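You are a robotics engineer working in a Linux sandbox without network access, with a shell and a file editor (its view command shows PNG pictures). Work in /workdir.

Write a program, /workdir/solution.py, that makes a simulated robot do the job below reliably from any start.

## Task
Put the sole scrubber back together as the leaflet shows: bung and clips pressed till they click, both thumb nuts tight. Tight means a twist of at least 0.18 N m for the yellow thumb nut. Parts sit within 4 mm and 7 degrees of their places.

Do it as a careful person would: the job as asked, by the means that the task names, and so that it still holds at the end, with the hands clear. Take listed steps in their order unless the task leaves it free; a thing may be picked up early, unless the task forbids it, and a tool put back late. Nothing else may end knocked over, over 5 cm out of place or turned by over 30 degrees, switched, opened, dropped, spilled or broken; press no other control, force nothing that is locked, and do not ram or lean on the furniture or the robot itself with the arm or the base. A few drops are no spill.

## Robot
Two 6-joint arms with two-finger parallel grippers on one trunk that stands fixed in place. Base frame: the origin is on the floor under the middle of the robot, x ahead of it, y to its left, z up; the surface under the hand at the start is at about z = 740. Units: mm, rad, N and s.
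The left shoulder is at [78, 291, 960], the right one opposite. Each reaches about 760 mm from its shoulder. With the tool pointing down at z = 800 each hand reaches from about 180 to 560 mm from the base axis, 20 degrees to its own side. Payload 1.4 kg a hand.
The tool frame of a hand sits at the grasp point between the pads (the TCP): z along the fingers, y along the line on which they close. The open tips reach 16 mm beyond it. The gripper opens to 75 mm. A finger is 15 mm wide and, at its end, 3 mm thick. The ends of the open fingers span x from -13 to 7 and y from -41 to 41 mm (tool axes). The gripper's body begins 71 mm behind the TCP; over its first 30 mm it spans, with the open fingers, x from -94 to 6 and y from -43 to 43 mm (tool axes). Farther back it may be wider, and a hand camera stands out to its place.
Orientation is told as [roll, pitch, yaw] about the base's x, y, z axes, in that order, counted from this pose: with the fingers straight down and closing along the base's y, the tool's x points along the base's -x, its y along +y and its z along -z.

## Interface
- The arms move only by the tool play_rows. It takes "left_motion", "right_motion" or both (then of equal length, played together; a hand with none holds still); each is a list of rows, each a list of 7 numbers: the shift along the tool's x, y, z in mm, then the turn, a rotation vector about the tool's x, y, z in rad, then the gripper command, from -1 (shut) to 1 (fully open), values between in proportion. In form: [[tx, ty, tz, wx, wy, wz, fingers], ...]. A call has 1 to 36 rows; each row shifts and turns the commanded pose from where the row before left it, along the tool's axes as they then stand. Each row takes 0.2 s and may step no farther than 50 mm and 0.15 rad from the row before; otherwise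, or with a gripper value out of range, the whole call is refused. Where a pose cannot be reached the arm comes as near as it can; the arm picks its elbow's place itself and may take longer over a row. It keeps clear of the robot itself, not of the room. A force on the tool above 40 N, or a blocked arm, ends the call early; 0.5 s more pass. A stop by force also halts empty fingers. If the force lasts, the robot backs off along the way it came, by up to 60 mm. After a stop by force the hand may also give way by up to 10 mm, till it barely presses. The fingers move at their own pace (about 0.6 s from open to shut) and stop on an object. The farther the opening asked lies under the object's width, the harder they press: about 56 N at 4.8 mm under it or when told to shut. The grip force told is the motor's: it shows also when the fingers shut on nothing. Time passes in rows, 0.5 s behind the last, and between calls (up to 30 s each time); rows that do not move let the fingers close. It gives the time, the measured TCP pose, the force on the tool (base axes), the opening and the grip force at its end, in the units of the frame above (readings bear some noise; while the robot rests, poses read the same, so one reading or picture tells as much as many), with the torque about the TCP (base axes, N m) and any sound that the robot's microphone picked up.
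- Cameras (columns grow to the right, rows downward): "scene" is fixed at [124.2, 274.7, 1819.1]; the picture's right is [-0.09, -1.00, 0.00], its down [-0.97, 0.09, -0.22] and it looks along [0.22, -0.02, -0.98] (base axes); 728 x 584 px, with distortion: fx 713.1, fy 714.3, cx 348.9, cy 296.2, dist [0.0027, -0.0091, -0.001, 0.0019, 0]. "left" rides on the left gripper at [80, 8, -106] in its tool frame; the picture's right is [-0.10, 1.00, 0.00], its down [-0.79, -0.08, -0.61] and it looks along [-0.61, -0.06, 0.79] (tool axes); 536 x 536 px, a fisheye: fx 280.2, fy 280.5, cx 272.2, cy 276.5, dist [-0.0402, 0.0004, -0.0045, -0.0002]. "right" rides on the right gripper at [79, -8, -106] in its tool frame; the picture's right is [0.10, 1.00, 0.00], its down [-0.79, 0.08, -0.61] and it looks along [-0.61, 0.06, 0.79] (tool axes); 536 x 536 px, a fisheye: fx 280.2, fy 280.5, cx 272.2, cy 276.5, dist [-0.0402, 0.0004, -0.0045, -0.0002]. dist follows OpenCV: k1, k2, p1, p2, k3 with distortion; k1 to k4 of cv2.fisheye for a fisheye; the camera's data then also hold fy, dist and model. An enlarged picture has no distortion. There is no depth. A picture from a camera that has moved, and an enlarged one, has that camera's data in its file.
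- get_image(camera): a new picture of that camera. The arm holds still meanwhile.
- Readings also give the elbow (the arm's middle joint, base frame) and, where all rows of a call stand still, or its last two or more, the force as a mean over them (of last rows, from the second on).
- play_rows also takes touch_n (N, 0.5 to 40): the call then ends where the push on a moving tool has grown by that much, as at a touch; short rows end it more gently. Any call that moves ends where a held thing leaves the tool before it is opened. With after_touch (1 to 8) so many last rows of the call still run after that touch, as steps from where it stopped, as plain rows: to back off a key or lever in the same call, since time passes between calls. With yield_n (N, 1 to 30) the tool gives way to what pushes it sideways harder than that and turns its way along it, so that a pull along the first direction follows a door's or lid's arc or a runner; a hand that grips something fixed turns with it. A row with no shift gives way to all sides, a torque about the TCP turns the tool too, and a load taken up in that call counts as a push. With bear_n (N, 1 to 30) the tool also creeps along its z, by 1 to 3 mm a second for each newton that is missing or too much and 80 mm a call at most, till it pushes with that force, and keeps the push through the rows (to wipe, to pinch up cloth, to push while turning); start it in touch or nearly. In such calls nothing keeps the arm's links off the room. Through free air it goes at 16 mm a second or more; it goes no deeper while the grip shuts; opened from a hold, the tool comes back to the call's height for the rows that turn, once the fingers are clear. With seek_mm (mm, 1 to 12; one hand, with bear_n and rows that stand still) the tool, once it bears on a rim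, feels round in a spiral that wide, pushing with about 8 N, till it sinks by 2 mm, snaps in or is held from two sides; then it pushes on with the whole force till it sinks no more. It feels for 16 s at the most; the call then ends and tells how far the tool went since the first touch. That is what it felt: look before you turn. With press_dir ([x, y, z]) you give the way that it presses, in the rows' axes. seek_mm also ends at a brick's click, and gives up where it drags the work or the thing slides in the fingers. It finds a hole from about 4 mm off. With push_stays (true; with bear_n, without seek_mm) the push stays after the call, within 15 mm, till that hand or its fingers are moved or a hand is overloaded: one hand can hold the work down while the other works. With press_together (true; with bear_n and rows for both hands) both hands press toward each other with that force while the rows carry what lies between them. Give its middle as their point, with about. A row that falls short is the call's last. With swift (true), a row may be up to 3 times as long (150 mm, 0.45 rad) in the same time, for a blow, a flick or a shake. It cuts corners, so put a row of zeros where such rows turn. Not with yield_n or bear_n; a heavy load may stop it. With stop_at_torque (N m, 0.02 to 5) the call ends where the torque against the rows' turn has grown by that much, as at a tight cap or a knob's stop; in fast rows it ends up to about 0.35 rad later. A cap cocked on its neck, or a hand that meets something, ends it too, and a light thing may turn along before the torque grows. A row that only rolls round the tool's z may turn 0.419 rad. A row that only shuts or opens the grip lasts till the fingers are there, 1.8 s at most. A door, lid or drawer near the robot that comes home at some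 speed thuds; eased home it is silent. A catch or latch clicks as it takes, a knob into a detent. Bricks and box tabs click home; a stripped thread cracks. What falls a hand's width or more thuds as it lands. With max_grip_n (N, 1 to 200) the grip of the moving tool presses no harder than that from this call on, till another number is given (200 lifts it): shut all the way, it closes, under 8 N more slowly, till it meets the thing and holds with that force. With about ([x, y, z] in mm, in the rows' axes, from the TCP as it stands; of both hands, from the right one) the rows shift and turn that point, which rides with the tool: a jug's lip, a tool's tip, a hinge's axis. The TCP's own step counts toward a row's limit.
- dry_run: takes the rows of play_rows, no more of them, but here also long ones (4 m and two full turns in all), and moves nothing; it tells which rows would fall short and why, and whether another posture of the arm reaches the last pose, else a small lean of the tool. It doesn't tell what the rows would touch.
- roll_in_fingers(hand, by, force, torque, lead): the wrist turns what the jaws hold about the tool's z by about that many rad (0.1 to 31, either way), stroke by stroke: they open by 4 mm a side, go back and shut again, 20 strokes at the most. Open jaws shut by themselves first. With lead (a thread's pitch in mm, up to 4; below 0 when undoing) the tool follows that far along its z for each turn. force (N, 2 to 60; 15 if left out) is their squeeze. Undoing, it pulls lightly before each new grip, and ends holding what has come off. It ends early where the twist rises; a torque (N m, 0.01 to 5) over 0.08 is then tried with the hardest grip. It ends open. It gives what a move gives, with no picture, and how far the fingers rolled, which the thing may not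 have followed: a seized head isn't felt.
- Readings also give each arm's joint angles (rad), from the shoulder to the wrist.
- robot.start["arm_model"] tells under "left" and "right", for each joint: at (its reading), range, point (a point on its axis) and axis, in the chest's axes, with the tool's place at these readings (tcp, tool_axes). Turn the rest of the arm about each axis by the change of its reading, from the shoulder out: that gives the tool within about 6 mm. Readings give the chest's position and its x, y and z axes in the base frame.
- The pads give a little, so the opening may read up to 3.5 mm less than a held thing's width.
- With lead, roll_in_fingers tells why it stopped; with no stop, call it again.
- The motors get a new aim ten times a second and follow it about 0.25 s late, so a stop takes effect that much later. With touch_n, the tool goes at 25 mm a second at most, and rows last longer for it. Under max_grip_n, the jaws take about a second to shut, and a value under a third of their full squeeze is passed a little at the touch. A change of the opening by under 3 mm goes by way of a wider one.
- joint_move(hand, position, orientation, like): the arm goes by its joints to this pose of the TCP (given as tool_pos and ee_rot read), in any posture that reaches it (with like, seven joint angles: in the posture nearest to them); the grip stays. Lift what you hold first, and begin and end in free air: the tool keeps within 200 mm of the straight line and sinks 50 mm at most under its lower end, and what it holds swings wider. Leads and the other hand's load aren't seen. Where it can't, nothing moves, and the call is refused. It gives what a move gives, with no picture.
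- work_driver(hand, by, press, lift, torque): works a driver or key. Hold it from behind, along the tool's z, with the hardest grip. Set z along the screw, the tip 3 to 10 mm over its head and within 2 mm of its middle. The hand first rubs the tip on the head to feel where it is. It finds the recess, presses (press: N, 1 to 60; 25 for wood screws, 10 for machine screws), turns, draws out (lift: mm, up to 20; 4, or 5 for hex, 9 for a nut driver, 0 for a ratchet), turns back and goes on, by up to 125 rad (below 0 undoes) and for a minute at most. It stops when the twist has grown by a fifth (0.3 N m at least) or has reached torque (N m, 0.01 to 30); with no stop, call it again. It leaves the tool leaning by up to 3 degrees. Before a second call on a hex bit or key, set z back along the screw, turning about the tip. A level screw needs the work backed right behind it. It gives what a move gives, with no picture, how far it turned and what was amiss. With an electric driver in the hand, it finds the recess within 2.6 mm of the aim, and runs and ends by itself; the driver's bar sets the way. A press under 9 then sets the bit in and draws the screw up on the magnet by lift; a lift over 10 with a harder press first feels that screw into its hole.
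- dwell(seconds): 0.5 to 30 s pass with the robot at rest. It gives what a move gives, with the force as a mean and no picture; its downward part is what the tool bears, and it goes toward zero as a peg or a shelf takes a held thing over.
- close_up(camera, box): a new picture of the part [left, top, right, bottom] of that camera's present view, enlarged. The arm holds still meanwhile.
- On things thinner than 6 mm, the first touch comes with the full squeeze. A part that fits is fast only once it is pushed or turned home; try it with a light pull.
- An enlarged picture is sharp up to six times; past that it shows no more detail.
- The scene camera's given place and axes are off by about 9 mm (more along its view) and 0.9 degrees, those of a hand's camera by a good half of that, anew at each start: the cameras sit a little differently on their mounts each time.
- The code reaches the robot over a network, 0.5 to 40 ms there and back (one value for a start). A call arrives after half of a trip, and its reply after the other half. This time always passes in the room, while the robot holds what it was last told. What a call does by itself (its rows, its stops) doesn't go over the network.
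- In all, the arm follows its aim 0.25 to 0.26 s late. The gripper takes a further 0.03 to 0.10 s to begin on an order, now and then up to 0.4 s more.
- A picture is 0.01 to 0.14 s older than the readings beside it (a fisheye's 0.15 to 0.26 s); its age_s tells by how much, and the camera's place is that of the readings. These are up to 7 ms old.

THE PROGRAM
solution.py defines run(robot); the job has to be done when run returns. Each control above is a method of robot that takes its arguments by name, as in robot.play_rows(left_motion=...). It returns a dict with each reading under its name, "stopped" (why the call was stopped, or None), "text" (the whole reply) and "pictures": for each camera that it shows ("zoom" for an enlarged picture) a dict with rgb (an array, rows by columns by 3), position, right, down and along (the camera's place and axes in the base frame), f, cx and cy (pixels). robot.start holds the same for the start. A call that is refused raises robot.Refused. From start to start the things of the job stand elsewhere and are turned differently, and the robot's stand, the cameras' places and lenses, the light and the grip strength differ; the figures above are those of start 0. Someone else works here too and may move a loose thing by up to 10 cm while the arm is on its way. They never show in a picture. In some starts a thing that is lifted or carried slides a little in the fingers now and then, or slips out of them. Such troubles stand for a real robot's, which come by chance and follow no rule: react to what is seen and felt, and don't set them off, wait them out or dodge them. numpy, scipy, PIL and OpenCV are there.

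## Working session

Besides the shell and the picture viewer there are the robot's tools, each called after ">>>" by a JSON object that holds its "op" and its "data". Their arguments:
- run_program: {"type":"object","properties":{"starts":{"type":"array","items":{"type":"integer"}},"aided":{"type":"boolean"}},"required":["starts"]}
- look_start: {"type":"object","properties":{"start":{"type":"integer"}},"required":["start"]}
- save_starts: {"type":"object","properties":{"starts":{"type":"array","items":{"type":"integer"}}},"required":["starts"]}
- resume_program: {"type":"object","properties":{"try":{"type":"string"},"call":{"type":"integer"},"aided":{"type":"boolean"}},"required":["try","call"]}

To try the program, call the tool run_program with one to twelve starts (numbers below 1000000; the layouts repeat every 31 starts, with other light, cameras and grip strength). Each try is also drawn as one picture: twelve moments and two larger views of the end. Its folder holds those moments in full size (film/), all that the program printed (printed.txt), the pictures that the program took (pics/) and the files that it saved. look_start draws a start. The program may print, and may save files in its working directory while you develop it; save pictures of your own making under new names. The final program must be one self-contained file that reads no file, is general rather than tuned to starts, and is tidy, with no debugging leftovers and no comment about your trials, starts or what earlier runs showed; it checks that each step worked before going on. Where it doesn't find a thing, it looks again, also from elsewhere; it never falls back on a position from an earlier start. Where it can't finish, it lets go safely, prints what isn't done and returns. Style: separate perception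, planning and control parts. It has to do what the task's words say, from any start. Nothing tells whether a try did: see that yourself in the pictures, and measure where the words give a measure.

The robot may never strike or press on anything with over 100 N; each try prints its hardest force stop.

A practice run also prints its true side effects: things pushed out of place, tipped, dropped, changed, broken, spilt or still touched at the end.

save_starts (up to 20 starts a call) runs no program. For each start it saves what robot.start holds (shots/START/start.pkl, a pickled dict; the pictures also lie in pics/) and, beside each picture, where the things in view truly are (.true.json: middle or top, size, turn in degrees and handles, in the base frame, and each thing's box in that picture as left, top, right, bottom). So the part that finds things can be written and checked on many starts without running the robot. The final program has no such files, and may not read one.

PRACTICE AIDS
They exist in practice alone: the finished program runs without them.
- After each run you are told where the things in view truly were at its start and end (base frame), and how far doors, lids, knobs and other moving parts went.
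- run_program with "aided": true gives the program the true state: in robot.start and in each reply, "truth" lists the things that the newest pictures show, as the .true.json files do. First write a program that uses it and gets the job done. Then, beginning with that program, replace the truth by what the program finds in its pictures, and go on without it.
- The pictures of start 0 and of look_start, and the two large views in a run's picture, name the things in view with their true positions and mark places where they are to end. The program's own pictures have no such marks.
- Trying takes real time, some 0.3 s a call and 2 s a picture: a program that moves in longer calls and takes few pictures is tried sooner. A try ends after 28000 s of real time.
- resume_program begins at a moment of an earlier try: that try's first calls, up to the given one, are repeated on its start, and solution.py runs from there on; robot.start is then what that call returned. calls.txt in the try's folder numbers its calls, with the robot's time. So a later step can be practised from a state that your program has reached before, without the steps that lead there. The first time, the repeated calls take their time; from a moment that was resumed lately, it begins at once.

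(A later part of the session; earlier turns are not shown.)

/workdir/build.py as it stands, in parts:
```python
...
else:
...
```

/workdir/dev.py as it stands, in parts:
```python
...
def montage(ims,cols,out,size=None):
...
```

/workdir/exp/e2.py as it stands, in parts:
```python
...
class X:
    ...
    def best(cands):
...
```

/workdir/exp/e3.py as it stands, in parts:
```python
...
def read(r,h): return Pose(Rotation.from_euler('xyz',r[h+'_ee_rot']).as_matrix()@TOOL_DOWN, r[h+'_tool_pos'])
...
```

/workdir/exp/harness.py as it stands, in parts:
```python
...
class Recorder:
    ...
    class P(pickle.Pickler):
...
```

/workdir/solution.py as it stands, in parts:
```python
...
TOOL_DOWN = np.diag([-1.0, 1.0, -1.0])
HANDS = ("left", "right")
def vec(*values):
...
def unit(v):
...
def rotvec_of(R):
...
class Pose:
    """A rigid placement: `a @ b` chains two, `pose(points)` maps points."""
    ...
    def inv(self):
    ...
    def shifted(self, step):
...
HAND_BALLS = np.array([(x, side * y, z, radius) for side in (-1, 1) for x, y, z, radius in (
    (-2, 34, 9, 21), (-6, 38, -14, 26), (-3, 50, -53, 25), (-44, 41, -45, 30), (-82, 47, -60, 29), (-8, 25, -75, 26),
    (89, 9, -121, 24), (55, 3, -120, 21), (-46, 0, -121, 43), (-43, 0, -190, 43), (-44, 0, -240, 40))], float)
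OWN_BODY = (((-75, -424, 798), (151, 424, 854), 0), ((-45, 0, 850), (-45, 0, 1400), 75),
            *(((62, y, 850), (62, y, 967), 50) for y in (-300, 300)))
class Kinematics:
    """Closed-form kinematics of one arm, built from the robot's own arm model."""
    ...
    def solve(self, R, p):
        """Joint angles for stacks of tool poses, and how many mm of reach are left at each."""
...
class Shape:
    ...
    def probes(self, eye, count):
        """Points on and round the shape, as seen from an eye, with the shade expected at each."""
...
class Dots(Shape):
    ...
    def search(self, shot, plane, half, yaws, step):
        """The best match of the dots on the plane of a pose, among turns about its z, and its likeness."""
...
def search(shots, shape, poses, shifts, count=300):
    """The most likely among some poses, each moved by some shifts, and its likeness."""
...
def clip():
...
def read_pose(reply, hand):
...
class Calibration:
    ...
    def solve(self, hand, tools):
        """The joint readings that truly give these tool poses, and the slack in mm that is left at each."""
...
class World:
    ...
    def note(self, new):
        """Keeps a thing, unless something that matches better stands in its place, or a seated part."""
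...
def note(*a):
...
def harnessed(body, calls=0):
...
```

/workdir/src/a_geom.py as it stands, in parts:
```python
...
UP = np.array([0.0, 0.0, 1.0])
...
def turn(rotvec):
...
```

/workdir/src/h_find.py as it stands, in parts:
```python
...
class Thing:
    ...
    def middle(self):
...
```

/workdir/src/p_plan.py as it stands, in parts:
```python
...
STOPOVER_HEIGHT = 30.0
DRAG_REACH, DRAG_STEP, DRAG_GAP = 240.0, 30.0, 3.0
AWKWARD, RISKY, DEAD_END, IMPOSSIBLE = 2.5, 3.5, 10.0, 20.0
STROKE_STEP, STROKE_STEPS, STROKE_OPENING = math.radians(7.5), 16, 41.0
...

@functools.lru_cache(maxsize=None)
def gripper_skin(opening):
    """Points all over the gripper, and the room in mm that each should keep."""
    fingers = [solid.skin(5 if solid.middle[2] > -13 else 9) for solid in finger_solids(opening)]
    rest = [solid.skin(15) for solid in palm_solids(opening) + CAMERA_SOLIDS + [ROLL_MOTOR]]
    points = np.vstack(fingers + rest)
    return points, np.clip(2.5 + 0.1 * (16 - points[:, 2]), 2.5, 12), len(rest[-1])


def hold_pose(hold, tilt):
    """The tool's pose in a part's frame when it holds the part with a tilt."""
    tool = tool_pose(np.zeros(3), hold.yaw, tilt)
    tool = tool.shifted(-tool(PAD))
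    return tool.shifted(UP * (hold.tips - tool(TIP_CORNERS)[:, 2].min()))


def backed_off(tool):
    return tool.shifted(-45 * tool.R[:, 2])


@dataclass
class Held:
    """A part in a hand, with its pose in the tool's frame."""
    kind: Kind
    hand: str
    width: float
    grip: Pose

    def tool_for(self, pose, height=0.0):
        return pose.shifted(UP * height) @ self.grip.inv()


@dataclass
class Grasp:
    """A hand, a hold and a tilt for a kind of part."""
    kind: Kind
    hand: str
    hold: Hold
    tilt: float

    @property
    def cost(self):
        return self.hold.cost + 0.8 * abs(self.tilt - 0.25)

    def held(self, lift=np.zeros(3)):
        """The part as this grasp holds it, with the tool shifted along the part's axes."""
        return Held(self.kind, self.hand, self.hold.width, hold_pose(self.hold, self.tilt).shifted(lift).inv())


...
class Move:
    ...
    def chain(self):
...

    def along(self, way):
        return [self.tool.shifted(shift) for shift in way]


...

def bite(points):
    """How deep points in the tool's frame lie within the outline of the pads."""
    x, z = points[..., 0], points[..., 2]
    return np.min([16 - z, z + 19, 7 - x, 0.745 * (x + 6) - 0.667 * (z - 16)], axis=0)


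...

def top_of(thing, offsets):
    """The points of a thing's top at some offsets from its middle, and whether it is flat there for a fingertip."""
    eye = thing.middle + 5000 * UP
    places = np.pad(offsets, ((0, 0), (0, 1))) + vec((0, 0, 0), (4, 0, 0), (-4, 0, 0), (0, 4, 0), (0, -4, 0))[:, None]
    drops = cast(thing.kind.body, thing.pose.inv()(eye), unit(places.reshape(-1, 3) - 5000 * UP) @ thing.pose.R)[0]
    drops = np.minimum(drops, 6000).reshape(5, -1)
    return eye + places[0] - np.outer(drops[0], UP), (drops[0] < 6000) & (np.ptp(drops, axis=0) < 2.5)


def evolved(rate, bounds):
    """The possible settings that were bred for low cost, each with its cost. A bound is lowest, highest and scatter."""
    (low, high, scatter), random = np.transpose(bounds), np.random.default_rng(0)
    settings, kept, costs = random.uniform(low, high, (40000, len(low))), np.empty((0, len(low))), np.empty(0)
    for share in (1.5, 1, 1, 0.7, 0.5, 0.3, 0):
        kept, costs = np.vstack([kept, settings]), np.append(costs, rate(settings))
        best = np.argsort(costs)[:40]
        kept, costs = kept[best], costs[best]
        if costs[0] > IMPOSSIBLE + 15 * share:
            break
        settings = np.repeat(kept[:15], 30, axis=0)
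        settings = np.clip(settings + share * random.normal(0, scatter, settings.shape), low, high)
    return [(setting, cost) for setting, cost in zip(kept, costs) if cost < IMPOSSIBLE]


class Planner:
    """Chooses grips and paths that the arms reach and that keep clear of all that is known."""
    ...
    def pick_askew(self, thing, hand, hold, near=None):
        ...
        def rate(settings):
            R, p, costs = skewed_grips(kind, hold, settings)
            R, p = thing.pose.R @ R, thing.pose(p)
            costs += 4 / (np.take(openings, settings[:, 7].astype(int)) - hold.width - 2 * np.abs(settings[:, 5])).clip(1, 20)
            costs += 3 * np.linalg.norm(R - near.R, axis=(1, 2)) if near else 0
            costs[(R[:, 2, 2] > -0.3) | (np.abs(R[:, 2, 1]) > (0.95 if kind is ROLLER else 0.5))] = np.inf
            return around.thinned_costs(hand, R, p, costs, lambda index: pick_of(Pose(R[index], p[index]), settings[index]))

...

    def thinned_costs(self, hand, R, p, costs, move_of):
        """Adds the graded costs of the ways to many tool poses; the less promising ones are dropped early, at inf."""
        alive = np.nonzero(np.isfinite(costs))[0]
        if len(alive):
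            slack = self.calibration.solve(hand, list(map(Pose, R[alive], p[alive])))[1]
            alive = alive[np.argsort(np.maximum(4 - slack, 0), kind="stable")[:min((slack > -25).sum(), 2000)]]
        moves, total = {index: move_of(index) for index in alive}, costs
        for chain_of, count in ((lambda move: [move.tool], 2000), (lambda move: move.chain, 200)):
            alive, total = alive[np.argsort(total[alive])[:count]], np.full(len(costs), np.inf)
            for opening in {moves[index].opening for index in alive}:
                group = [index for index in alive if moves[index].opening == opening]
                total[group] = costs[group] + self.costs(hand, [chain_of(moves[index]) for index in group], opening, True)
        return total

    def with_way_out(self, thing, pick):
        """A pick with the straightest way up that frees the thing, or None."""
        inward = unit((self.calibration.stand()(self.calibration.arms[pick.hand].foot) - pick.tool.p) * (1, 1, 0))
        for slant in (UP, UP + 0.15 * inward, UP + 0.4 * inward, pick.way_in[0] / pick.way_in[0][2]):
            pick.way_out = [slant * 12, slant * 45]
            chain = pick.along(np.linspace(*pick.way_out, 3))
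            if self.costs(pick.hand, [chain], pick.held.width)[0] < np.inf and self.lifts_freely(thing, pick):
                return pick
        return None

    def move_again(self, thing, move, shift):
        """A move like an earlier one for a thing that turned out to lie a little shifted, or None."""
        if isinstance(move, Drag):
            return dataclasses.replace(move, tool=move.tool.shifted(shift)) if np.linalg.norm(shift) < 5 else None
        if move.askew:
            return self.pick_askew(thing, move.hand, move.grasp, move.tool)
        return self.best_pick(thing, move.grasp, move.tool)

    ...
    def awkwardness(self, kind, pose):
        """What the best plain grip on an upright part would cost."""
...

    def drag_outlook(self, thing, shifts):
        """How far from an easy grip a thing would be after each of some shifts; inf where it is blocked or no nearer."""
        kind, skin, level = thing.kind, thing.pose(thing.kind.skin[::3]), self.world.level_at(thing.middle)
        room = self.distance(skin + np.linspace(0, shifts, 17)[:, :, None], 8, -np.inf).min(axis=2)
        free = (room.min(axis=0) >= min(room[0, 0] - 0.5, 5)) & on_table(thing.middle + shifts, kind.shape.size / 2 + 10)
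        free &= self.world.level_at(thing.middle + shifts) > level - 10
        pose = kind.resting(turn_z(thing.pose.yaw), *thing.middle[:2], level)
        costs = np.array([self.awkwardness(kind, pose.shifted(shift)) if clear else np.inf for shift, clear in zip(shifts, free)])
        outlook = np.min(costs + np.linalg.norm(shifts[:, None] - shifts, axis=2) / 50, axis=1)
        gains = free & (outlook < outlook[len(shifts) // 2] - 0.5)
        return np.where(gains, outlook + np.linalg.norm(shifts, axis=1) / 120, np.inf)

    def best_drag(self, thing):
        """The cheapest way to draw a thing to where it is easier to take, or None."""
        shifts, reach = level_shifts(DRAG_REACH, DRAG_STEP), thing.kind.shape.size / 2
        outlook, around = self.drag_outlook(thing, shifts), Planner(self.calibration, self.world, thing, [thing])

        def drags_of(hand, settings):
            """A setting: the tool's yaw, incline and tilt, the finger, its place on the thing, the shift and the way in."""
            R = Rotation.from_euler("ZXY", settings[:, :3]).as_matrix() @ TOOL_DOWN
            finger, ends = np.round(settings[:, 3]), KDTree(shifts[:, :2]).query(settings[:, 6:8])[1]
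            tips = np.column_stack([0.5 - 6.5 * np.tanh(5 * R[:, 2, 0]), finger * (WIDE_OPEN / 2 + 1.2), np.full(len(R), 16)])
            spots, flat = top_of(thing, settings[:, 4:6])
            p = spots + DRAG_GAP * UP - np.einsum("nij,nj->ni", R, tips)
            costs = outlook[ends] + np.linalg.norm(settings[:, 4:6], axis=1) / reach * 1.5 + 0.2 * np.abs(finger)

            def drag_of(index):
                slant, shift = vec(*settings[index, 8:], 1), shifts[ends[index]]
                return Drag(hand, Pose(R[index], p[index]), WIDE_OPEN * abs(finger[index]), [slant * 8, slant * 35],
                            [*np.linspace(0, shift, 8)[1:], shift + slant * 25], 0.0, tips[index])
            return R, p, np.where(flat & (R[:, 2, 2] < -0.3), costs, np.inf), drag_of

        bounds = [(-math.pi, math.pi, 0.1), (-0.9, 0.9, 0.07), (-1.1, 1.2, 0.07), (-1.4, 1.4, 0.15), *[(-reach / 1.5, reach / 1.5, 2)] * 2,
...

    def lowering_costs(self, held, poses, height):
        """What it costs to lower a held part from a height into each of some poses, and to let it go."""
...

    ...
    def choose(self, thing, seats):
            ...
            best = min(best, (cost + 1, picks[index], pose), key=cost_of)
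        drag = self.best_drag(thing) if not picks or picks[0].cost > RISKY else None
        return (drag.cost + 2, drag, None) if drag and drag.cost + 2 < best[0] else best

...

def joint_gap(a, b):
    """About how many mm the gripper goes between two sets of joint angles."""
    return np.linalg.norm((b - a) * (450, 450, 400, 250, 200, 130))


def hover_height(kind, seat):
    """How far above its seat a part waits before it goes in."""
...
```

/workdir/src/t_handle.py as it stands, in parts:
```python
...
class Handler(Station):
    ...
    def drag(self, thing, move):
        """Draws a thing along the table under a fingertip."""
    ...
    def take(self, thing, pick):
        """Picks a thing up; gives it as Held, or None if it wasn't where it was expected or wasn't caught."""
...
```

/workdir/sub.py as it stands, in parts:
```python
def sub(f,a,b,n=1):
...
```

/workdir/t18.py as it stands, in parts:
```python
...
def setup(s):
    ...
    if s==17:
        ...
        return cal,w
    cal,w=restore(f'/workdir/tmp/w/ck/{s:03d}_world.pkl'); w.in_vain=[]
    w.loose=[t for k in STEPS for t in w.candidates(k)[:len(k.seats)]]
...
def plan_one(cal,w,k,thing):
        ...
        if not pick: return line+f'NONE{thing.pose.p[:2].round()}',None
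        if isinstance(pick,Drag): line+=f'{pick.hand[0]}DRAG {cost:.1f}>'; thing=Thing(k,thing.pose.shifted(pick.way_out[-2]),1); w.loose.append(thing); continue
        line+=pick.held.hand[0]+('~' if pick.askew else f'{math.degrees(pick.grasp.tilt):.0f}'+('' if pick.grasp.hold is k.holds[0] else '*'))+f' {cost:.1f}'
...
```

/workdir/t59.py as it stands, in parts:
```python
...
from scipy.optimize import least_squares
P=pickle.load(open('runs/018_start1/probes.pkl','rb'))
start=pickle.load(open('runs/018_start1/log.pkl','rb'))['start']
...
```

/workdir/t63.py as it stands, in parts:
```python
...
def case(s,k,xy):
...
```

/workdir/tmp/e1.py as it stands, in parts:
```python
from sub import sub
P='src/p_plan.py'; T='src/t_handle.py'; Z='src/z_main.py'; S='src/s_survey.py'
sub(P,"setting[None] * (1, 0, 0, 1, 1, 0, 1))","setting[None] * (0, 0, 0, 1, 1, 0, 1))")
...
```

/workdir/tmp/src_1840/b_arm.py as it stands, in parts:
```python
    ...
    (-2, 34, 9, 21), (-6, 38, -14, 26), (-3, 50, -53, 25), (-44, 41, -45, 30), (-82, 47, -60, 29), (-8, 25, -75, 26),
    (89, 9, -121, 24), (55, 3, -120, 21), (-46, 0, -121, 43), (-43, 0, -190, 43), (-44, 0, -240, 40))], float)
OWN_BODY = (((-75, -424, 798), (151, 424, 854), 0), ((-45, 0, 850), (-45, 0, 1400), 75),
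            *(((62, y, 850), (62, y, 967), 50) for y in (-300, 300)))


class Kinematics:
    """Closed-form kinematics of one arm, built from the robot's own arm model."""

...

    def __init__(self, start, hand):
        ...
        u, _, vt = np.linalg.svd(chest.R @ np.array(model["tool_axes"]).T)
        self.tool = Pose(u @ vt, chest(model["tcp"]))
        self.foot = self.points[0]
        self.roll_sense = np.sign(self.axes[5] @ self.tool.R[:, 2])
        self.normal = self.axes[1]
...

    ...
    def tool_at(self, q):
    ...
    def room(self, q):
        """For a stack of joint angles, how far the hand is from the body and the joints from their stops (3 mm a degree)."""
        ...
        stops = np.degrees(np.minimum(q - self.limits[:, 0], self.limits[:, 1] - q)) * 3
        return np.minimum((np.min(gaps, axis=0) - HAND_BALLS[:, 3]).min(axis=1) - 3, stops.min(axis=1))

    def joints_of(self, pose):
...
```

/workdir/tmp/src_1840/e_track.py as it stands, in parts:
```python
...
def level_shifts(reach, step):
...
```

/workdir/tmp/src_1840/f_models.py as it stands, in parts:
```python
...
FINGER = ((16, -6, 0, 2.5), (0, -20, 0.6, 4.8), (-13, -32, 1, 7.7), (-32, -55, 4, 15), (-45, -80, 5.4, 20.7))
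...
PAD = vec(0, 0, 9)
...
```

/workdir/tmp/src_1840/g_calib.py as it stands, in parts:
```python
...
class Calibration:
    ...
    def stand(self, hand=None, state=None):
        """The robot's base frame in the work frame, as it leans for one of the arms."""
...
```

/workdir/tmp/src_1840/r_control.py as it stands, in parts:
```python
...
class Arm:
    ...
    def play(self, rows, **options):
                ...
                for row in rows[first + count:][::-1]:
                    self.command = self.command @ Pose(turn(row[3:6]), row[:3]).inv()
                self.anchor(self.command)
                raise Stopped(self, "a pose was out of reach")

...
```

```bash
cd /workdir && cat > exp/m9.py <<'E'


def gaps_of(K, tools):
    balls = np.array([t(HAND_BALLS[:, :3]) for t in tools])
    return np.array([(np.linalg.norm(balls - np.clip(balls, low, high), axis=-1) - m - HAND_BALLS[:, 3]).min(axis=1) for low, high, m in OWN_BODY]).T


def body(robot):
    random, out = np.random.default_rng(2), []
    began = time.time()
    Ks = {hand: Kinematics(robot.start, hand) for hand in HANDS}
    while len(out) < 900 and time.time() - began < 420:
        hand = HANDS[len(out) % 2]
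        K, start = Ks[hand], read_pose(robot.start, hand)
        side = 1 if hand == "left" else -1
        want_drum = len(out) % 6 < 4
        ends = np.column_stack([random.uniform(130, 290, 400), side * random.uniform(-150, 560, 400), random.uniform(745, 830, 400)])
        bearing = np.arctan2(*(ends - K.foot).T[1::-1])
        R = Rotation.from_euler("ZXY", np.column_stack([bearing + random.uniform(-2, 2, 400), random.uniform(-.35, .35, 400), random.uniform(-.8, .8, 400)])).as_matrix() @ TOOL_DOWN
        tools = list(map(Pose, R, ends))
        g = gaps_of(K, tools)
        q, reach = K.solve(R, ends)
        stops = np.degrees(np.minimum(q - K.limits[:, 0], K.limits[:, 1] - q)).min(axis=1)
        drum = g[:, 2:].min(axis=1)
        good = (stops > 1.5) & (reach > 10) & (((drum < 6) & (drum > -10) & (g[:, 0] > 3)) if want_drum else ((g[:, 0] < 0) & (g[:, 0] > -10) & (drum > 25)))
        if not good.any():
            continue
        end = tools[np.argmax(good)]
        away = unit((end.p - (62, np.sign(end.p[1]) * 300, 0)) * (1, 1, 0)) if want_drum else vec(1, 0, 0)
        tools = [end.shifted(away * d) for d in np.arange(34, -1, -1) * 1.5]
        rows, now = [], start
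        for tool in tools:
            step, now = now.inv() @ tool, tool
            rows.append([*map(float, step.p), *map(float, rotvec_of(step.R)), 0.3])
        try:
            reply = robot.robot.dry_run(**{hand + "_motion": rows})
        except robot.Refused as why:
            note("refused", why)
            continue
        out.append((hand, 50, [(t.R, t.p) for t in tools], reply["text"]))
    pickle.dump(out, open("probes.pkl", "wb"))
    note(len(out), time.time() - began)


run = harnessed(body)
E
cp solution.py tmp/solution_020.py; python3 build.py exp/m9.py
```

```text
(no output)
```

>>> {"op": "run_program", "data": {"starts": [20]}}

```text
start 20: the program ran to its end; ended at 21 s after 900 calls; force stops 0; side effects: none; picture: runs/021_start20/film.png
truly, at the start (base frame, mm): steel sieve middle [212.0, 436.0, 748.0], turned 132.0 degrees; blue roller brush middle [403.0, 446.0, 771.0], turned -83.0 degrees; green soap bottle middle [386.0, -203.0, 782.0], turned -17.0 degrees; black side brush middle [543.0, 69.0, 767.0], turned 165.0 degrees; black side brush middle [429.0, -80.0, 767.0], turned 49.0 degrees; red drain bung middle [323.0, 437.0, 760.0], turned -83.0 degrees; orange axle clip middle [182.0, 7.0, 753.0], turned -158.0 degrees; yellow thumb nut middle [553.0, -65.0, 748.0], turned -79.0 degrees; orange axle clip middle [185.0, 226.0, 753.0], turned 177.0 degrees; yellow thumb nut middle [275.0, -52.0, 748.0], turned -143.0 degrees; wooden draining board middle [371.0, 442.0, 748.0], turned -83.0 degrees; leaflet middle [557.0, 409.0, 883.0], turned -91.0 degrees
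truly, at the end (base frame, mm): steel sieve middle [212.0, 436.0, 748.0], turned 132.0 degrees; blue roller brush middle [403.0, 446.0, 771.0], turned -83.0 degrees; green soap bottle middle [386.0, -203.0, 782.0], turned -17.0 degrees; black side brush middle [543.0, 69.0, 767.0], turned 165.0 degrees; black side brush middle [429.0, -80.0, 767.0], turned 49.0 degrees; red drain bung middle [323.0, 437.0, 760.0], turned -83.0 degrees; orange axle clip middle [182.0, 7.0, 753.0], turned -158.0 degrees; yellow thumb nut middle [553.0, -65.0, 748.0], turned -79.0 degrees; orange axle clip middle [185.0, 226.0, 753.0], turned 177.0 degrees; yellow thumb nut middle [275.0, -52.0, 748.0], turned -143.0 degrees; wooden draining board middle [371.0, 442.0, 748.0], turned -83.0 degrees; leaflet middle [557.0, 409.0, 883.0], turned -91.0 degrees
```

```bash
cd /workdir && cp tmp/solution_020.py solution.py; cat > t79.py <<'E'
from dev import *
import collections
D=pickle.load(open('runs/021_start20/probes.pkl','rb'))
start=pickle.load(open('runs/021_start20/log.pkl','rb'))['start']
K={h:Kinematics(start,h) for h in HANDS}
def gaps(t):
    balls=t(HAND_BALLS[:,:3]); return np.array([np.linalg.norm(balls-np.clip(balls,low,high),axis=-1)-m-HAND_BALLS[:,3] for low,high,m in OWN_BODY])
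out=[]
for hand,op,tools,text in D:
    m=re.search(r'fall short: row (\d+)[^(]*\(row \d+: ([^;]*);',text)
    tools=[Pose(*t) for t in tools]
    if not m: out.append((hand,tools[-1],None,'ok')); continue
    n=int(m[1])
    out.append((hand,tools[n-1],tools[n-2] if n>1 else None,m[2]))
print(collections.Counter((o[3],o[2] is None) for o in out))
pickle.dump([(h,(a.R,a.p),b and (b.R,b.p),w) for h,a,b,w in out],open('tmp/probe2.pkl','wb'))
if __name__=='__main__':
  rows=collections.defaultdict(list)
  for hand,bad,good,why in out:
    if 'body' in why and good:
        g=gaps(bad); o,b=np.unravel_index(g.argmin(),g.shape); rows[(min(o,2),b%11)].append(g.min())
  for k in sorted(rows): print(k,len(rows[k]),np.percentile(rows[k],[0,10,50,90,100]).round(1))
  ok=collections.defaultdict(list)
  for hand,bad,good,why in out:
    if why=='ok':
        g=gaps(bad); o,b=np.unravel_index(g.argmin(),g.shape); ok[(min(o,2),b%11)].append(g.min())
  print('never short')
  for k in sorted(ok): print(k,len(ok[k]),np.percentile(ok[k],[0,10,50,90,100]).round(1))
E
python3 t79.py
```

```text
Counter({('ok', True): 575, ("the arm would meet the robot's body", False): 301, ("the arm would meet the robot's body", True): 14, ('joint 6 at its end (1 is at the shoulder)', True): 4, ('joint 4 at its end (1 is at the shoulder)', True): 4, ('joint 6 at its end (1 is at the shoulder)', False): 1, ("the arm can't take that pose from this posture", True): 1})
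(np.int64(0), np.int64(0)) 15 [-3.5 -2.  -0.   1.7  2.7]
(np.int64(0), np.int64(1)) 33 [-5.1 -4.  -1.4  2.4  3.6]
(np.int64(0), np.int64(2)) 87 [-3.7 -2.6 -0.5  2.3  7. ]
(np.int64(0), np.int64(3)) 11 [-4.3 -3.1 -0.9  3.1  6.3]
(np.int64(0), np.int64(4)) 43 [-4.5 -3.2 -1.1  1.3 11.2]
(np.int64(0), np.int64(5)) 2 [-2.7 -2.1  0.3  2.7  3.3]
(np.int64(0), np.int64(6)) 47 [-7.6 -5.9 -1.   5.7 11. ]
(np.int64(0), np.int64(8)) 1 [5. 5. 5. 5. 5.]
(2, np.int64(6)) 62 [-8.1 -5.2 -1.5  2.5 10.6]
never short
(np.int64(0), np.int64(0)) 2 [3.7 3.8 4.1 4.4 4.5]
(np.int64(0), np.int64(1)) 4 [-6.  -5.  -1.8 -0.5 -0.3]
(np.int64(0), np.int64(2)) 8 [-3.3 -2.3 -1.2  3.4  3.6]
(np.int64(0), np.int64(4)) 6 [-2.7 -2.4 -0.9 -0.2 -0.1]
(np.int64(0), np.int64(6)) 29 [-9.6 -6.9 -2.5 -0.4  4.7]
(np.int64(0), np.int64(7)) 2 [-2.7 -2.   0.9  3.8  4.5]
(np.int64(0), np.int64(9)) 1 [-2.5 -2.5 -2.5 -2.5 -2.5]
(2, np.int64(6)) 523 [-9.9 -7.3 -0.   4.8  6. ]
```

```bash
cd /workdir && cat > t80.py <<'E'
from dev import *
D=pickle.load(open('tmp/probe2.pkl','rb'))
start=pickle.load(open('runs/021_start20/log.pkl','rb'))['start']
K={h:Kinematics(start,h) for h in HANDS}
print(K['left'].points.round())
S=[]
for h,a,b,w in D:
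    if w=='ok': S.append((h,Pose(*a),0))
    elif 'body' in w:
        S.append((h,Pose(*a),1)); b and S.append((h,Pose(*b),0))
ims=[np.full((500,500,3),255,np.uint8) for _ in range(4)]
for h,t,lab in S:
    balls=t(HAND_BALLS[:,:3]); g=np.array([np.linalg.norm(balls-np.clip(balls,low,high),axis=-1)-m-HAND_BALLS[:,3] for low,high,m in OWN_BODY])
    if g[2:].min()>20 or g[0].min()<3: continue
    s=1 if h=='left' else -1
    c=t(vec(88,0,-121)); f=K[h].foot; q=K[h].joints_of(t); col=(255,0,0) if lab else (0,150,0)
    r=np.hypot(*(c-f)[:2])
    cv2.circle(ims[0],(int(r*4),int((980-c[2])*3.5)),2,col,-1)
    cv2.circle(ims[1],(int(250+(c[0]-f[0])*2),int(250-s*(c[1]-f[1])*2)),2,col,-1)
    cv2.circle(ims[2],(int((math.degrees(q[2])-120)*8),int(250-math.degrees(q[1])*8)),2,col,-1)
    cv2.circle(ims[3],(int((g[2:].min()+12)*15),int(500-g[0].min()*10)),2,col,-1)
montage(ims,2,'tmp/m.jpg')
E
python3 t80.py
```

```text
[[  60.  300.  919.]
 [  80.  298.  960.]
 [  75.  299. 1224.]
 [ 323.  278. 1261.]
 [ 363.  275. 1187.]
 [ 323.  278. 1152.]]
```

View /workdir/tmp/m.jpg

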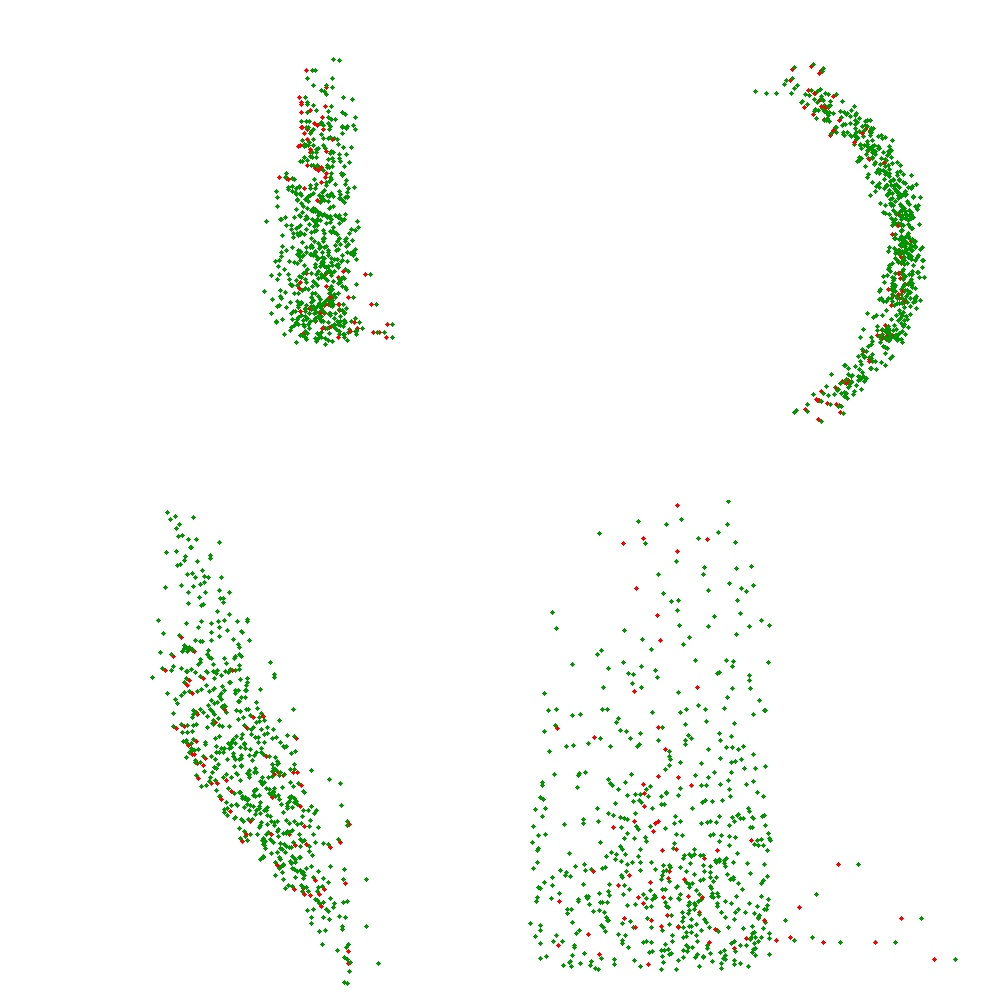

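```bash
cd /workdir && cat > t81.py <<'E'
from dev import *
from scipy.optimize import least_squares
start=pickle.load(open('runs/021_start20/log.pkl','rb'))['start']
K={h:Kinematics(start,h) for h in HANDS}
S=[]
for f in ('runs/018_start1/probes.pkl','runs/021_start20/probes.pkl'):
  for hand,op,tools,text in pickle.load(open(f,'rb')):
    m=re.search(r'fall short: row (\d+)[^(]*\(row \d+: ([^;]*);',text); tools=[Pose(*t) for t in tools]
    if not m: S.append((hand,tools[-1],0)); continue
    n=int(m[1])
    if n>1: S.append((hand,tools[n-2],0))
    if 'body' in m[2] and n>1: S.append((hand,tools[n-1],1))
for q in ([26.5,5.,154.9,20.,93.2,29.9],[24.8,5.8,154.8,19.8,90.9,29.1],[29.2,4.3,154.,21.7,96.5,29.4]):
    S+= [('left',K['left'].tool_at(np.radians(q)),1)]
R=np.array([s[1].R for s in S]); P=np.array([s[1].p for s in S]); lab=np.array([s[2] for s in S]); side=np.array([1 if s[0]=='left' else -1 for s in S])
def gaps(balls,obst):
    B=np.vstack([balls*(1,-1,1,1),balls]); W=np.einsum('nij,bj->nbi',R,B[:,:3])+P[:,None]; W[...,1]=np.abs(W[...,1])
    return np.array([np.linalg.norm(W-np.clip(W,o[:3],o[3:6]),axis=-1)-o[6]-B[:,3] for o in obst])
def report(balls,obst):
    g=gaps(balls,obst).min(axis=(0,2)); print('bad',np.percentile(g[lab==1],[0,5,50,95,99,100]).round(1),'good',np.percentile(g[lab==0],[0,1,5,20]).round(1),'last3',g[-3:].round(1)); return g
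if __name__=='__main__':
  balls0=HAND_BALLS[11:].copy(); obst0=np.array([[*a,*b,m] for a,b,m in OWN_BODY])[[0,1,3]].astype(float)
  report(balls0,obst0)
  balls0=np.vstack([balls0[:6],[(95,15,-112,10),(80,15,-108,10),(98,15,-128,10),(78,15,-132,10)],balls0[7:]])
  obst0=np.array([obst0[0],obst0[1],(60,300,850,60,300,925,38),(70,300,955,70,300,965,50),(25,265,850,95,335,870,0)])
  def unpack(x):
    b=x[:balls0.size].reshape(balls0.shape); o=x[balls0.size:].reshape(obst0.shape).copy(); o[0,6]=0; o[4,6]=0; o[1:4,3:5]=o[1:4,0:2]; return b,o
  x0=np.concatenate([balls0.ravel(),obst0.ravel()])
  def res(x):
    g=gaps(*unpack(x)).min(axis=(0,2)); return np.concatenate([np.where(lab==1,np.maximum(g+0.3,0)*1.5,np.maximum(0.3-g,0)),0.12*(x-x0)])
  x=least_squares(res,x0,loss='soft_l1',f_scale=2,max_nfev=40,diff_step=None,x_scale=1.0).x
  b,o=unpack(x); g=report(b,o); print(b.round()); print(o.round()); pickle.dump((b,o),open('tmp/body.pkl','wb'))
  G=gaps(b,o)
  for i in np.nonzero((lab==1)&(g>3))[0]:
    k,j=np.unravel_index(G[:,i].argmin(),G[:,i].shape); print(S[i][0],round(g[i],1),k,j%len(b),S[i][1].p.round(),np.degrees(K[S[i][0]].joints_of(S[i][1])).round(),S[i][1](vec(88,0,-121)).round())
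E
time python3 t81.py
```

```text
bad [-72.2 -10.7  -2.1   3.1   7.2  11.2] good [-70.1 -13.   -8.2  -2.6] last3 [7.7 6.8 9.2]
bad [-17.8  -8.   -1.8   2.    4.3   6.2] good [-14.5  -6.   -2.1   0.1] last3 [0.1 0.1 0.1]
[[  -1.   34.    8.   14.]
 [   2.   48.  -28.   10.]
 [  -5.   49.  -55.   19.]
 [ -33.   32.  -50.   34.]
 [ -78.   43.  -61.   26.]
 [ -19.   13.  -77.   30.]
 [  92.   17. -111.    4.]
 [  97.    1.  -84.   -0.]
 [  89.    7. -123.   14.]
 [  98.   30. -131.  -11.]
 [  54.    0. -119.   14.]
 [ -47.   -0. -123.   41.]
 [ -33.  -12. -178.   20.]
 [ -36.    0. -237.   27.]]
[[ -75. -424.  793.  158.  430.  856.    0.]
 [ -50.  -31.  850.  -50.  -31. 1400.   51.]
 [  31.  296.  850.   31.  296.  889.   77.]
 [  59.  297.  957.   59.  297.  956.   62.]
 [  25.  264.  850.   99.  335.  873.    0.]]
right 3.5 0 8 [273. -95. 755.] [ 46.  26. 129.  24. 108.  87.] [182. -16. 842.]
left 5.7 0 11 [ 311. -152.  755.] [ 75.  66.  68.  42. 123. -99.] [ 318. -151.  904.]
left 3.6 0 8 [314. 227. 770.] [ 34.  15. 164. -34. 129.  42.] [175. 174. 780.]
right 3.7 0 4 [ 242. -447.  800.] [-48.   7. 143.  31.  92.  94.] [ 315. -391.  918.]
left 3.3 0 8 [233. 498. 770.] [-38.  14. 170. -48. 113.  22.] [181. 358. 785.]
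right 4.3 3 8 [ 173. -483.  920.] [-58. -33. 145.  37.  90.  -1.] [  99. -366.  976.]
left 3.1 0 8 [256. 401. 870.] [ -0. -34. 167.   9. 137.  43.] [182. 271. 862.]
right 3.4 0 8 [ 202. -558.  760.] [-68.  19. 143.  -3.  84.  26.] [ 182. -437.  846.]
right 5.1 2 8 [ 203. -217.  799.] [ 17. -12. 161.  17.  85.  31.] [  94. -215.  901.]
right 3.9 0 8 [ 225. -490.  821.] [-37. -10. 161.  -5. 114.  27.] [ 184. -350.  854.]
left 4.8 0 8 [259. 273. 805.] [ 21. -16. 166.  12. 120.  85.] [184. 155. 859.]
right 3.7 3 8 [ 231. -325.  826.] [ -1.  -6. 148.  33. 102.  17.] [ 137. -274.  931.]
left 4.8 0 8 [277. 270. 760.] [ 29.  10. 168. -19. 132.  78.] [181. 158. 785.]
right 3.2 0 8 [ 276. -441.  762.] [-43.  12. 160. -22.  80.  19.] [ 182. -344.  827.]
right 4.3 0 8 [ 289. -151.  775.] [ 39.  13. 144.  12. 115.  79.] [183. -72. 844.]
left 6.2 0 8 [268. 108. 787.] [ 54.  33. 113.  56. 123. 109.] [185.  -9. 828.]
left 3.3 0 4 [254. 382. 778.] [-54.  17. 152.  11.  63.  54.] [229. 334. 918.]
left 3.4 0 0 [205.  -8. 826.] [ 58.  25. 110.  43.  62. -70.] [299.  88. 892.]
left 4.5 0 8 [249. 408. 749.] [ -3.  20. 162. -19. 134.  38.] [175. 281. 775.]
right 3.1 0 1 [173.  61. 782.] [55. 49. 94. 49. 62. 70.] [159.  69. 931.]
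left 4.2 0 4 [255. 389. 764.] [-52.  22. 147.  15.  68.  60.] [254. 347. 907.]
right 5.1 3 8 [ 163. -437.  821.] [-51.  -4. 147.  33.  96.  13.] [ 128. -344.  932.]
real	0m44.395s
user	0m45.114s
sys	0m2.492s
```

```bash
cd /workdir && cp -r src tmp/src_020 && cat > ed1.py <<'E'
from sub import sub
P='src/p_plan.py'
s=open(P).read()
def cut(s,a,b,new):
    i=s.index(a); j=s.index(b,i); return s[:i]+new+s[j:]
s=s.replace("DRAG_REACH, DRAG_STEP, DRAG_GAP = 240.0, 30.0, 3.0\n","SHOVE_REACH, SHOVE_STEP, SHOVE_GAP = 240.0, 30.0, 4.0\nSHOVERS = np.array([(0, 0), (18, 0), (45, -1), (45, 1), (75, -1), (75, 1)])\n")
s=cut(s,"    @property\n    def chain(self):","    def along(self, way):","")
s=cut(s,"@dataclass\nclass Drag","def bite(",'''@dataclass
class Shove(Move):
    """A move that pushes a thing along the table by a shift."""
    shift: np.ndarray


''')
s=cut(s,"def top_of(","def evolved(",'''@functools.lru_cache(maxsize=None)
def finger_ends(opening):
    """Points along the edges of the fingers' ends, in rows from the tips on."""
    rows = np.array([[(x, side * (opening / 2 + y), z) for side in (-1, 1) for x in (7, (7 + back) / 2, back) for y in faces]
                     for z, back, *faces in FINGER[:3]])
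    return np.vstack([np.linspace(rows[0], rows[1], 6), np.linspace(rows[1], rows[2], 4)[1:]]).reshape(-1, 3)


def shoving(thing, turns, ways, settings):
    """Places of the tool just behind a thing, for stacks of its turns and of ways to push; how high on the thing the
    fingers then bear, and how far they can be trusted to push it before it slips off them.

    A setting tells which of the SHOVERS is meant (opening and finger), its offset across the way, and its height.
    """
    skin = thing.pose(thing.kind.skin) - thing.middle
    level, frames = skin[:, 2].min(), np.stack([ways, np.cross(UP, ways), np.broadcast_to(UP, ways.shape)], axis=2)
    radius = np.max(-ways @ skin[skin[:, 2] > level + 3].T, axis=1)[:, None, None]
    shover, turns = settings[:, 0].astype(int), np.swapaxes(turns, 1, 2) @ frames
    ends = np.float32([finger_ends(opening) for opening in SHOVERS[:, 0]])[shover] @ np.float32(turns)
    tips = np.column_stack([np.zeros(len(ways)), SHOVERS[shover].prod(axis=1) / 2, np.full(len(ways), 14)])
    across = np.einsum("ni,ni->n", tips, turns[..., 1]) + settings[:, 1]
    rise = settings[:, 2] - ends[..., 2].min(axis=1)
    inside = radius ** 2 - (ends[:, None, :, 1] - across[:, None, None] - vec([0], [-5], [5])) ** 2
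    bears = (inside > 0) & (ends[:, None, :, 2] + rise[:, None, None] < np.ptp(skin[:, 2]) - 1)
    fronts = np.where(bears, ends[:, None, :, 0] + np.sqrt(np.abs(inside)), -1e3)
    height, fronts = ends[np.arange(len(ends)), fronts[:, 0].argmax(axis=1), 2] + rise, fronts.max(axis=2)
    hollow = np.where(fronts[:, 0] > -1e3, fronts[:, 1:].min(axis=1) - fronts[:, 0], -1e3)
    places = np.einsum("nij,nj->ni", frames, np.column_stack([-fronts[:, 0] - SHOVE_GAP, -across, level + rise]))
    return thing.middle + places, height, 60 * np.exp(0.8 * np.minimum(hollow, 2))


''')
s=s.replace("return around.thinned_costs(hand, R, p, costs, lambda","return self.thinned_costs(around, hand, R, p, costs, lambda")
s=cut(s,"    def thinned_costs(","    def with_way_out(",'''    def thinned_costs(self, around, hand, R, p, costs, move_of):
        """Adds the graded costs of the moves to many tool poses; the less promising ones are dropped early, at inf.

        The ways in are judged by the planner `around`, which also knows the thing that they lead to.
        """
        alive = np.nonzero(np.isfinite(costs))[0]
        if len(alive):
            slack = self.calibration.solve(hand, list(map(Pose, R[alive], p[alive])))[1]
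            alive = alive[np.argsort(np.maximum(4 - slack, 0), kind="stable")[:min((slack > -25).sum(), 2000)]]
        moves, worst = {index: move_of(index) for index in alive}, np.zeros(len(costs))
        stages = ((around, lambda move: [0], 2000), (around, lambda move: np.linspace(*move.way_in, 3), 200),
                  (self, lambda move: move.way_out or [0], 150))
        for planner, way_of, count in stages:
            alive = alive[np.argsort((costs + worst)[alive])[:count]]
            for opening in {moves[index].opening for index in alive}:
                group = [index for index in alive if moves[index].opening == opening]
                chains = [moves[index].along(way_of(moves[index])) for index in group]
                worst[group] = np.maximum(worst[group], planner.costs(hand, chains, opening, True))
        return np.where(np.isin(np.arange(len(costs)), alive), costs + worst, np.inf)

''')
s=s.replace("if isinstance(move, Drag):","if isinstance(move, Shove):").replace("def drag_outlook","def shove_outlook")
s=cut(s,"    def best_drag(","    def lowering_costs(",'''    def best_shove(self, thing):
        """The cheapest way to push a thing to where it is easier to take, or None."""
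        shifts = level_shifts(SHOVE_REACH, SHOVE_STEP)
        outlook, around = self.shove_outlook(thing, shifts), Planner(self.calibration, self.world, thing, [thing])
        shifts, outlook = shifts[np.isfinite(outlook)], outlook[np.isfinite(outlook)]

        def shoves_of(settings):
            """A setting: the tool's yaw, incline and tilt, what `shoving` takes, the shift and the way in."""
            R, ends = Rotation.from_euler("ZXY", settings[:, :3]).as_matrix() @ TOOL_DOWN, KDTree(shifts[:, :2]).query(settings[:, 6:8])[1]
            p, height, trusted = shoving(thing, R, unit(shifts[ends]), settings[:, 3:6])
            costs = outlook[ends] + height / 15 + np.maximum(np.linalg.norm(shifts[ends], axis=1) - trusted, 0) / 25

            def shove_of(hand, index):
                slant, shift = vec(*settings[index, 8:], 1), shifts[ends[index]]
                way_out = [*np.linspace(0, shift + SHOVE_GAP * unit(shift), 8)[1:], shift, shift + slant * 15, shift + slant * 35]
                return Shove(hand, Pose(R[index], p[index]), SHOVERS[int(settings[index, 3]), 0], [slant * 12, slant * 35], way_out, 0.0, shift)
            return R, p, np.where((trusted > 15) & (R[:, 2, 2] < -0.3), costs, np.inf), shove_of

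        def rate(hand, settings):
            R, p, costs, shove_of = shoves_of(settings)
            return self.thinned_costs(around, hand, R, p, costs, functools.partial(shove_of, hand))

        bounds = [(-math.pi, math.pi, 0.1), (-0.9, 0.9, 0.07), (-1.1, 1.2, 0.07), (0, len(SHOVERS) - 0.01, 0.3), (-7, 7, 1), (4, 10, 1),
                  *[(-SHOVE_REACH / 2, SHOVE_REACH / 2, 20)] * 2, *[(-0.6, 0.6, 0.15)] * 2]
        found = [dataclasses.replace(shoves_of(setting[None])[3](hand, 0), cost=cost) for hand in HANDS if len(shifts)
                 for setting, cost in evolved(functools.partial(rate, hand), bounds)[:1]]
        return min(found, key=lambda shove: shove.cost, default=None)

''')
s=s.replace('''        drag = self.best_drag(thing) if not picks or picks[0].cost > RISKY else None
        return (drag.cost + 2, drag, None) if drag and drag.cost + 2 < best[0] else best''','''        shove = self.best_shove(thing) if not picks or picks[0].cost > RISKY else None
        return (shove.cost + 2, shove, None) if shove and shove.cost + 2 < best[0] else best''')
open(P,'w').write(s)
sub('src/b_arm.py','(89, 9, -121, 24)','(89, 9, -121, 28)')
sub('src/b_arm.py','*(((62, y, 850), (62, y, 967), 50) for y in (-300, 300)))','*(((60, y, 850), (60, y, 967), 46) for y in (-300, 300)))')
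sub('src/b_arm.py','''        self.tool = Pose(u @ vt, chest(model["tcp"]))
''','''        self.tool = Pose(u @ vt, chest(model["tcp"]))
        self.refusals = []
''')
sub('src/b_arm.py','''        return np.minimum((np.min(gaps, axis=0) - HAND_BALLS[:, 3]).min(axis=1) - 3, stops.min(axis=1))
''','''        room = np.minimum((np.min(gaps, axis=0) - HAND_BALLS[:, 3]).min(axis=1) - 3, stops.min(axis=1))
        return room - sum(excess * np.exp(-(joint_gap(q, joints) / 150) ** 2) for joints, excess in self.refusals)

    def note_refusal(self, pose):
        """Allows less room round a pose that the robot wouldn't take."""
        joints = self.joints_of(pose)
        self.refusals.append((joints, np.clip(self.room(joints[None])[0] + 5, 0, 20)))
''')
sub('src/b_arm.py','''class Kinematics:''','''def joint_gap(a, b):
    """About how many mm the gripper goes between two sets of joint angles."""
    return np.linalg.norm((b - a) * (450, 450, 400, 250, 200, 130), axis=-1)


class Kinematics:''')
sub(P,'''def joint_gap(a, b):
    """About how many mm the gripper goes between two sets of joint angles."""
    return np.linalg.norm((b - a) * (450, 450, 400, 250, 200, 130))


''','')
sub('src/r_control.py','''                    self.command = self.command @ Pose(turn(row[3:6]), row[:3]).inv()
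''','''                    refused, self.command = self.command, self.command @ Pose(turn(row[3:6]), row[:3]).inv()
                self.kinematics.note_refusal(refused)
''')
E
PYTHONPATH=. python3 ed1.py; sed -i 's/isinstance(pick,Drag)/isinstance(pick,Shove)/; s/pick.way_out\[-2\]/pick.shift/' t18.py; sed -i "s/cal,w=restore(f'\/workdir\/tmp\/w\/ck\/{s:03d}_world.pkl'); w.in_vain=\[\]/cal,w=restore(f'\/workdir\/tmp\/w\/ck\/{s:03d}_world.pkl'); w.in_vain=[]\n    for K in cal.arms.values(): K.refusals=[]/" t18.py
cat > t82.py <<'E'
"""Shoves of the hard cases."""
from t63 import *
CASES=[(1,NUT,(16,-144)),(15,NUT,(200,-144)),(20,CLIP,(-86,-186)),(25,NUT,(2,159)),(7,BRUSH,(43,136)),(11,CLIP,(-41,126))]
for s,k,xy in CASES[int(sys.argv[1])::2]:
    cal,w,thing=case(s,k,xy); S=cal.stand().inv()
    for hop in range(6):
        P=Planner(cal,w,thing); t0=time.time(); m=P.best_shove(thing)
        if not m: print(s,k.name,'none',round(time.time()-t0)); break
        h=shoving(thing,m.tool.R[None],unit(m.shift)[None],vec((0,0,5)))
        print(s,k.name,thing.middle.round(),m.hand,'cost %.1f'%m.cost,'open',m.opening,'shift',m.shift,'way in tool',(unit(m.shift)@m.tool.R).round(2),'z',m.tool.R[:,2].round(2),'at',(m.tool(PAD)-thing.middle).round(),'slack',cal.solve(m.hand,m.along([0,*m.way_in,*m.way_out]))[1].min().round(),round(time.time()-t0),flush=True)
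        thing.pose=thing.pose.shifted(m.shift)
        c=Planner(cal,w,thing).awkwardness(k,thing.pose)
        if c<3.5: print('   then',round(c,1)); break
E
(python3 t82.py 0 > tmp/a.txt 2>&1 & python3 t82.py 1 > tmp/b.txt 2>&1; wait); cat tmp/a.txt tmp/b.txt
```

```text
1 thumb nut [  16. -144.  -64.] right cost 7.0 open 0 shift [-30.   0.   0.] way in tool [-0.9   0.24  0.36] z [-0.36 -0.12 -0.92] at [27. -1. 11.] slack 6.0 16
1 thumb nut [ -14. -144.  -64.] right cost 6.4 open 0 shift [-30.   0.   0.] way in tool [-0.9   0.25  0.36] z [-0.36 -0.12 -0.92] at [27. -1. 11.] slack 5.0 15
1 thumb nut [ -44. -144.  -64.] right cost 5.4 open 0 shift [-60.   0.   0.] way in tool [-0.91  0.28  0.32] z [-0.32 -0.14 -0.94] at [27. -2.  9.] slack 7.0 15
1 thumb nut [-104. -144.  -64.] right cost 4.4 open 0 shift [-60.   0.   0.] way in tool [-0.91  0.29  0.31] z [-0.31 -0.14 -0.94] at [27. -1.  9.] slack 7.0 13
   then 1.8
20 axle clip none 11
7 side brush none 9
15 thumb nut none 16
25 thumb nut none 13
11 axle clip none 10
```

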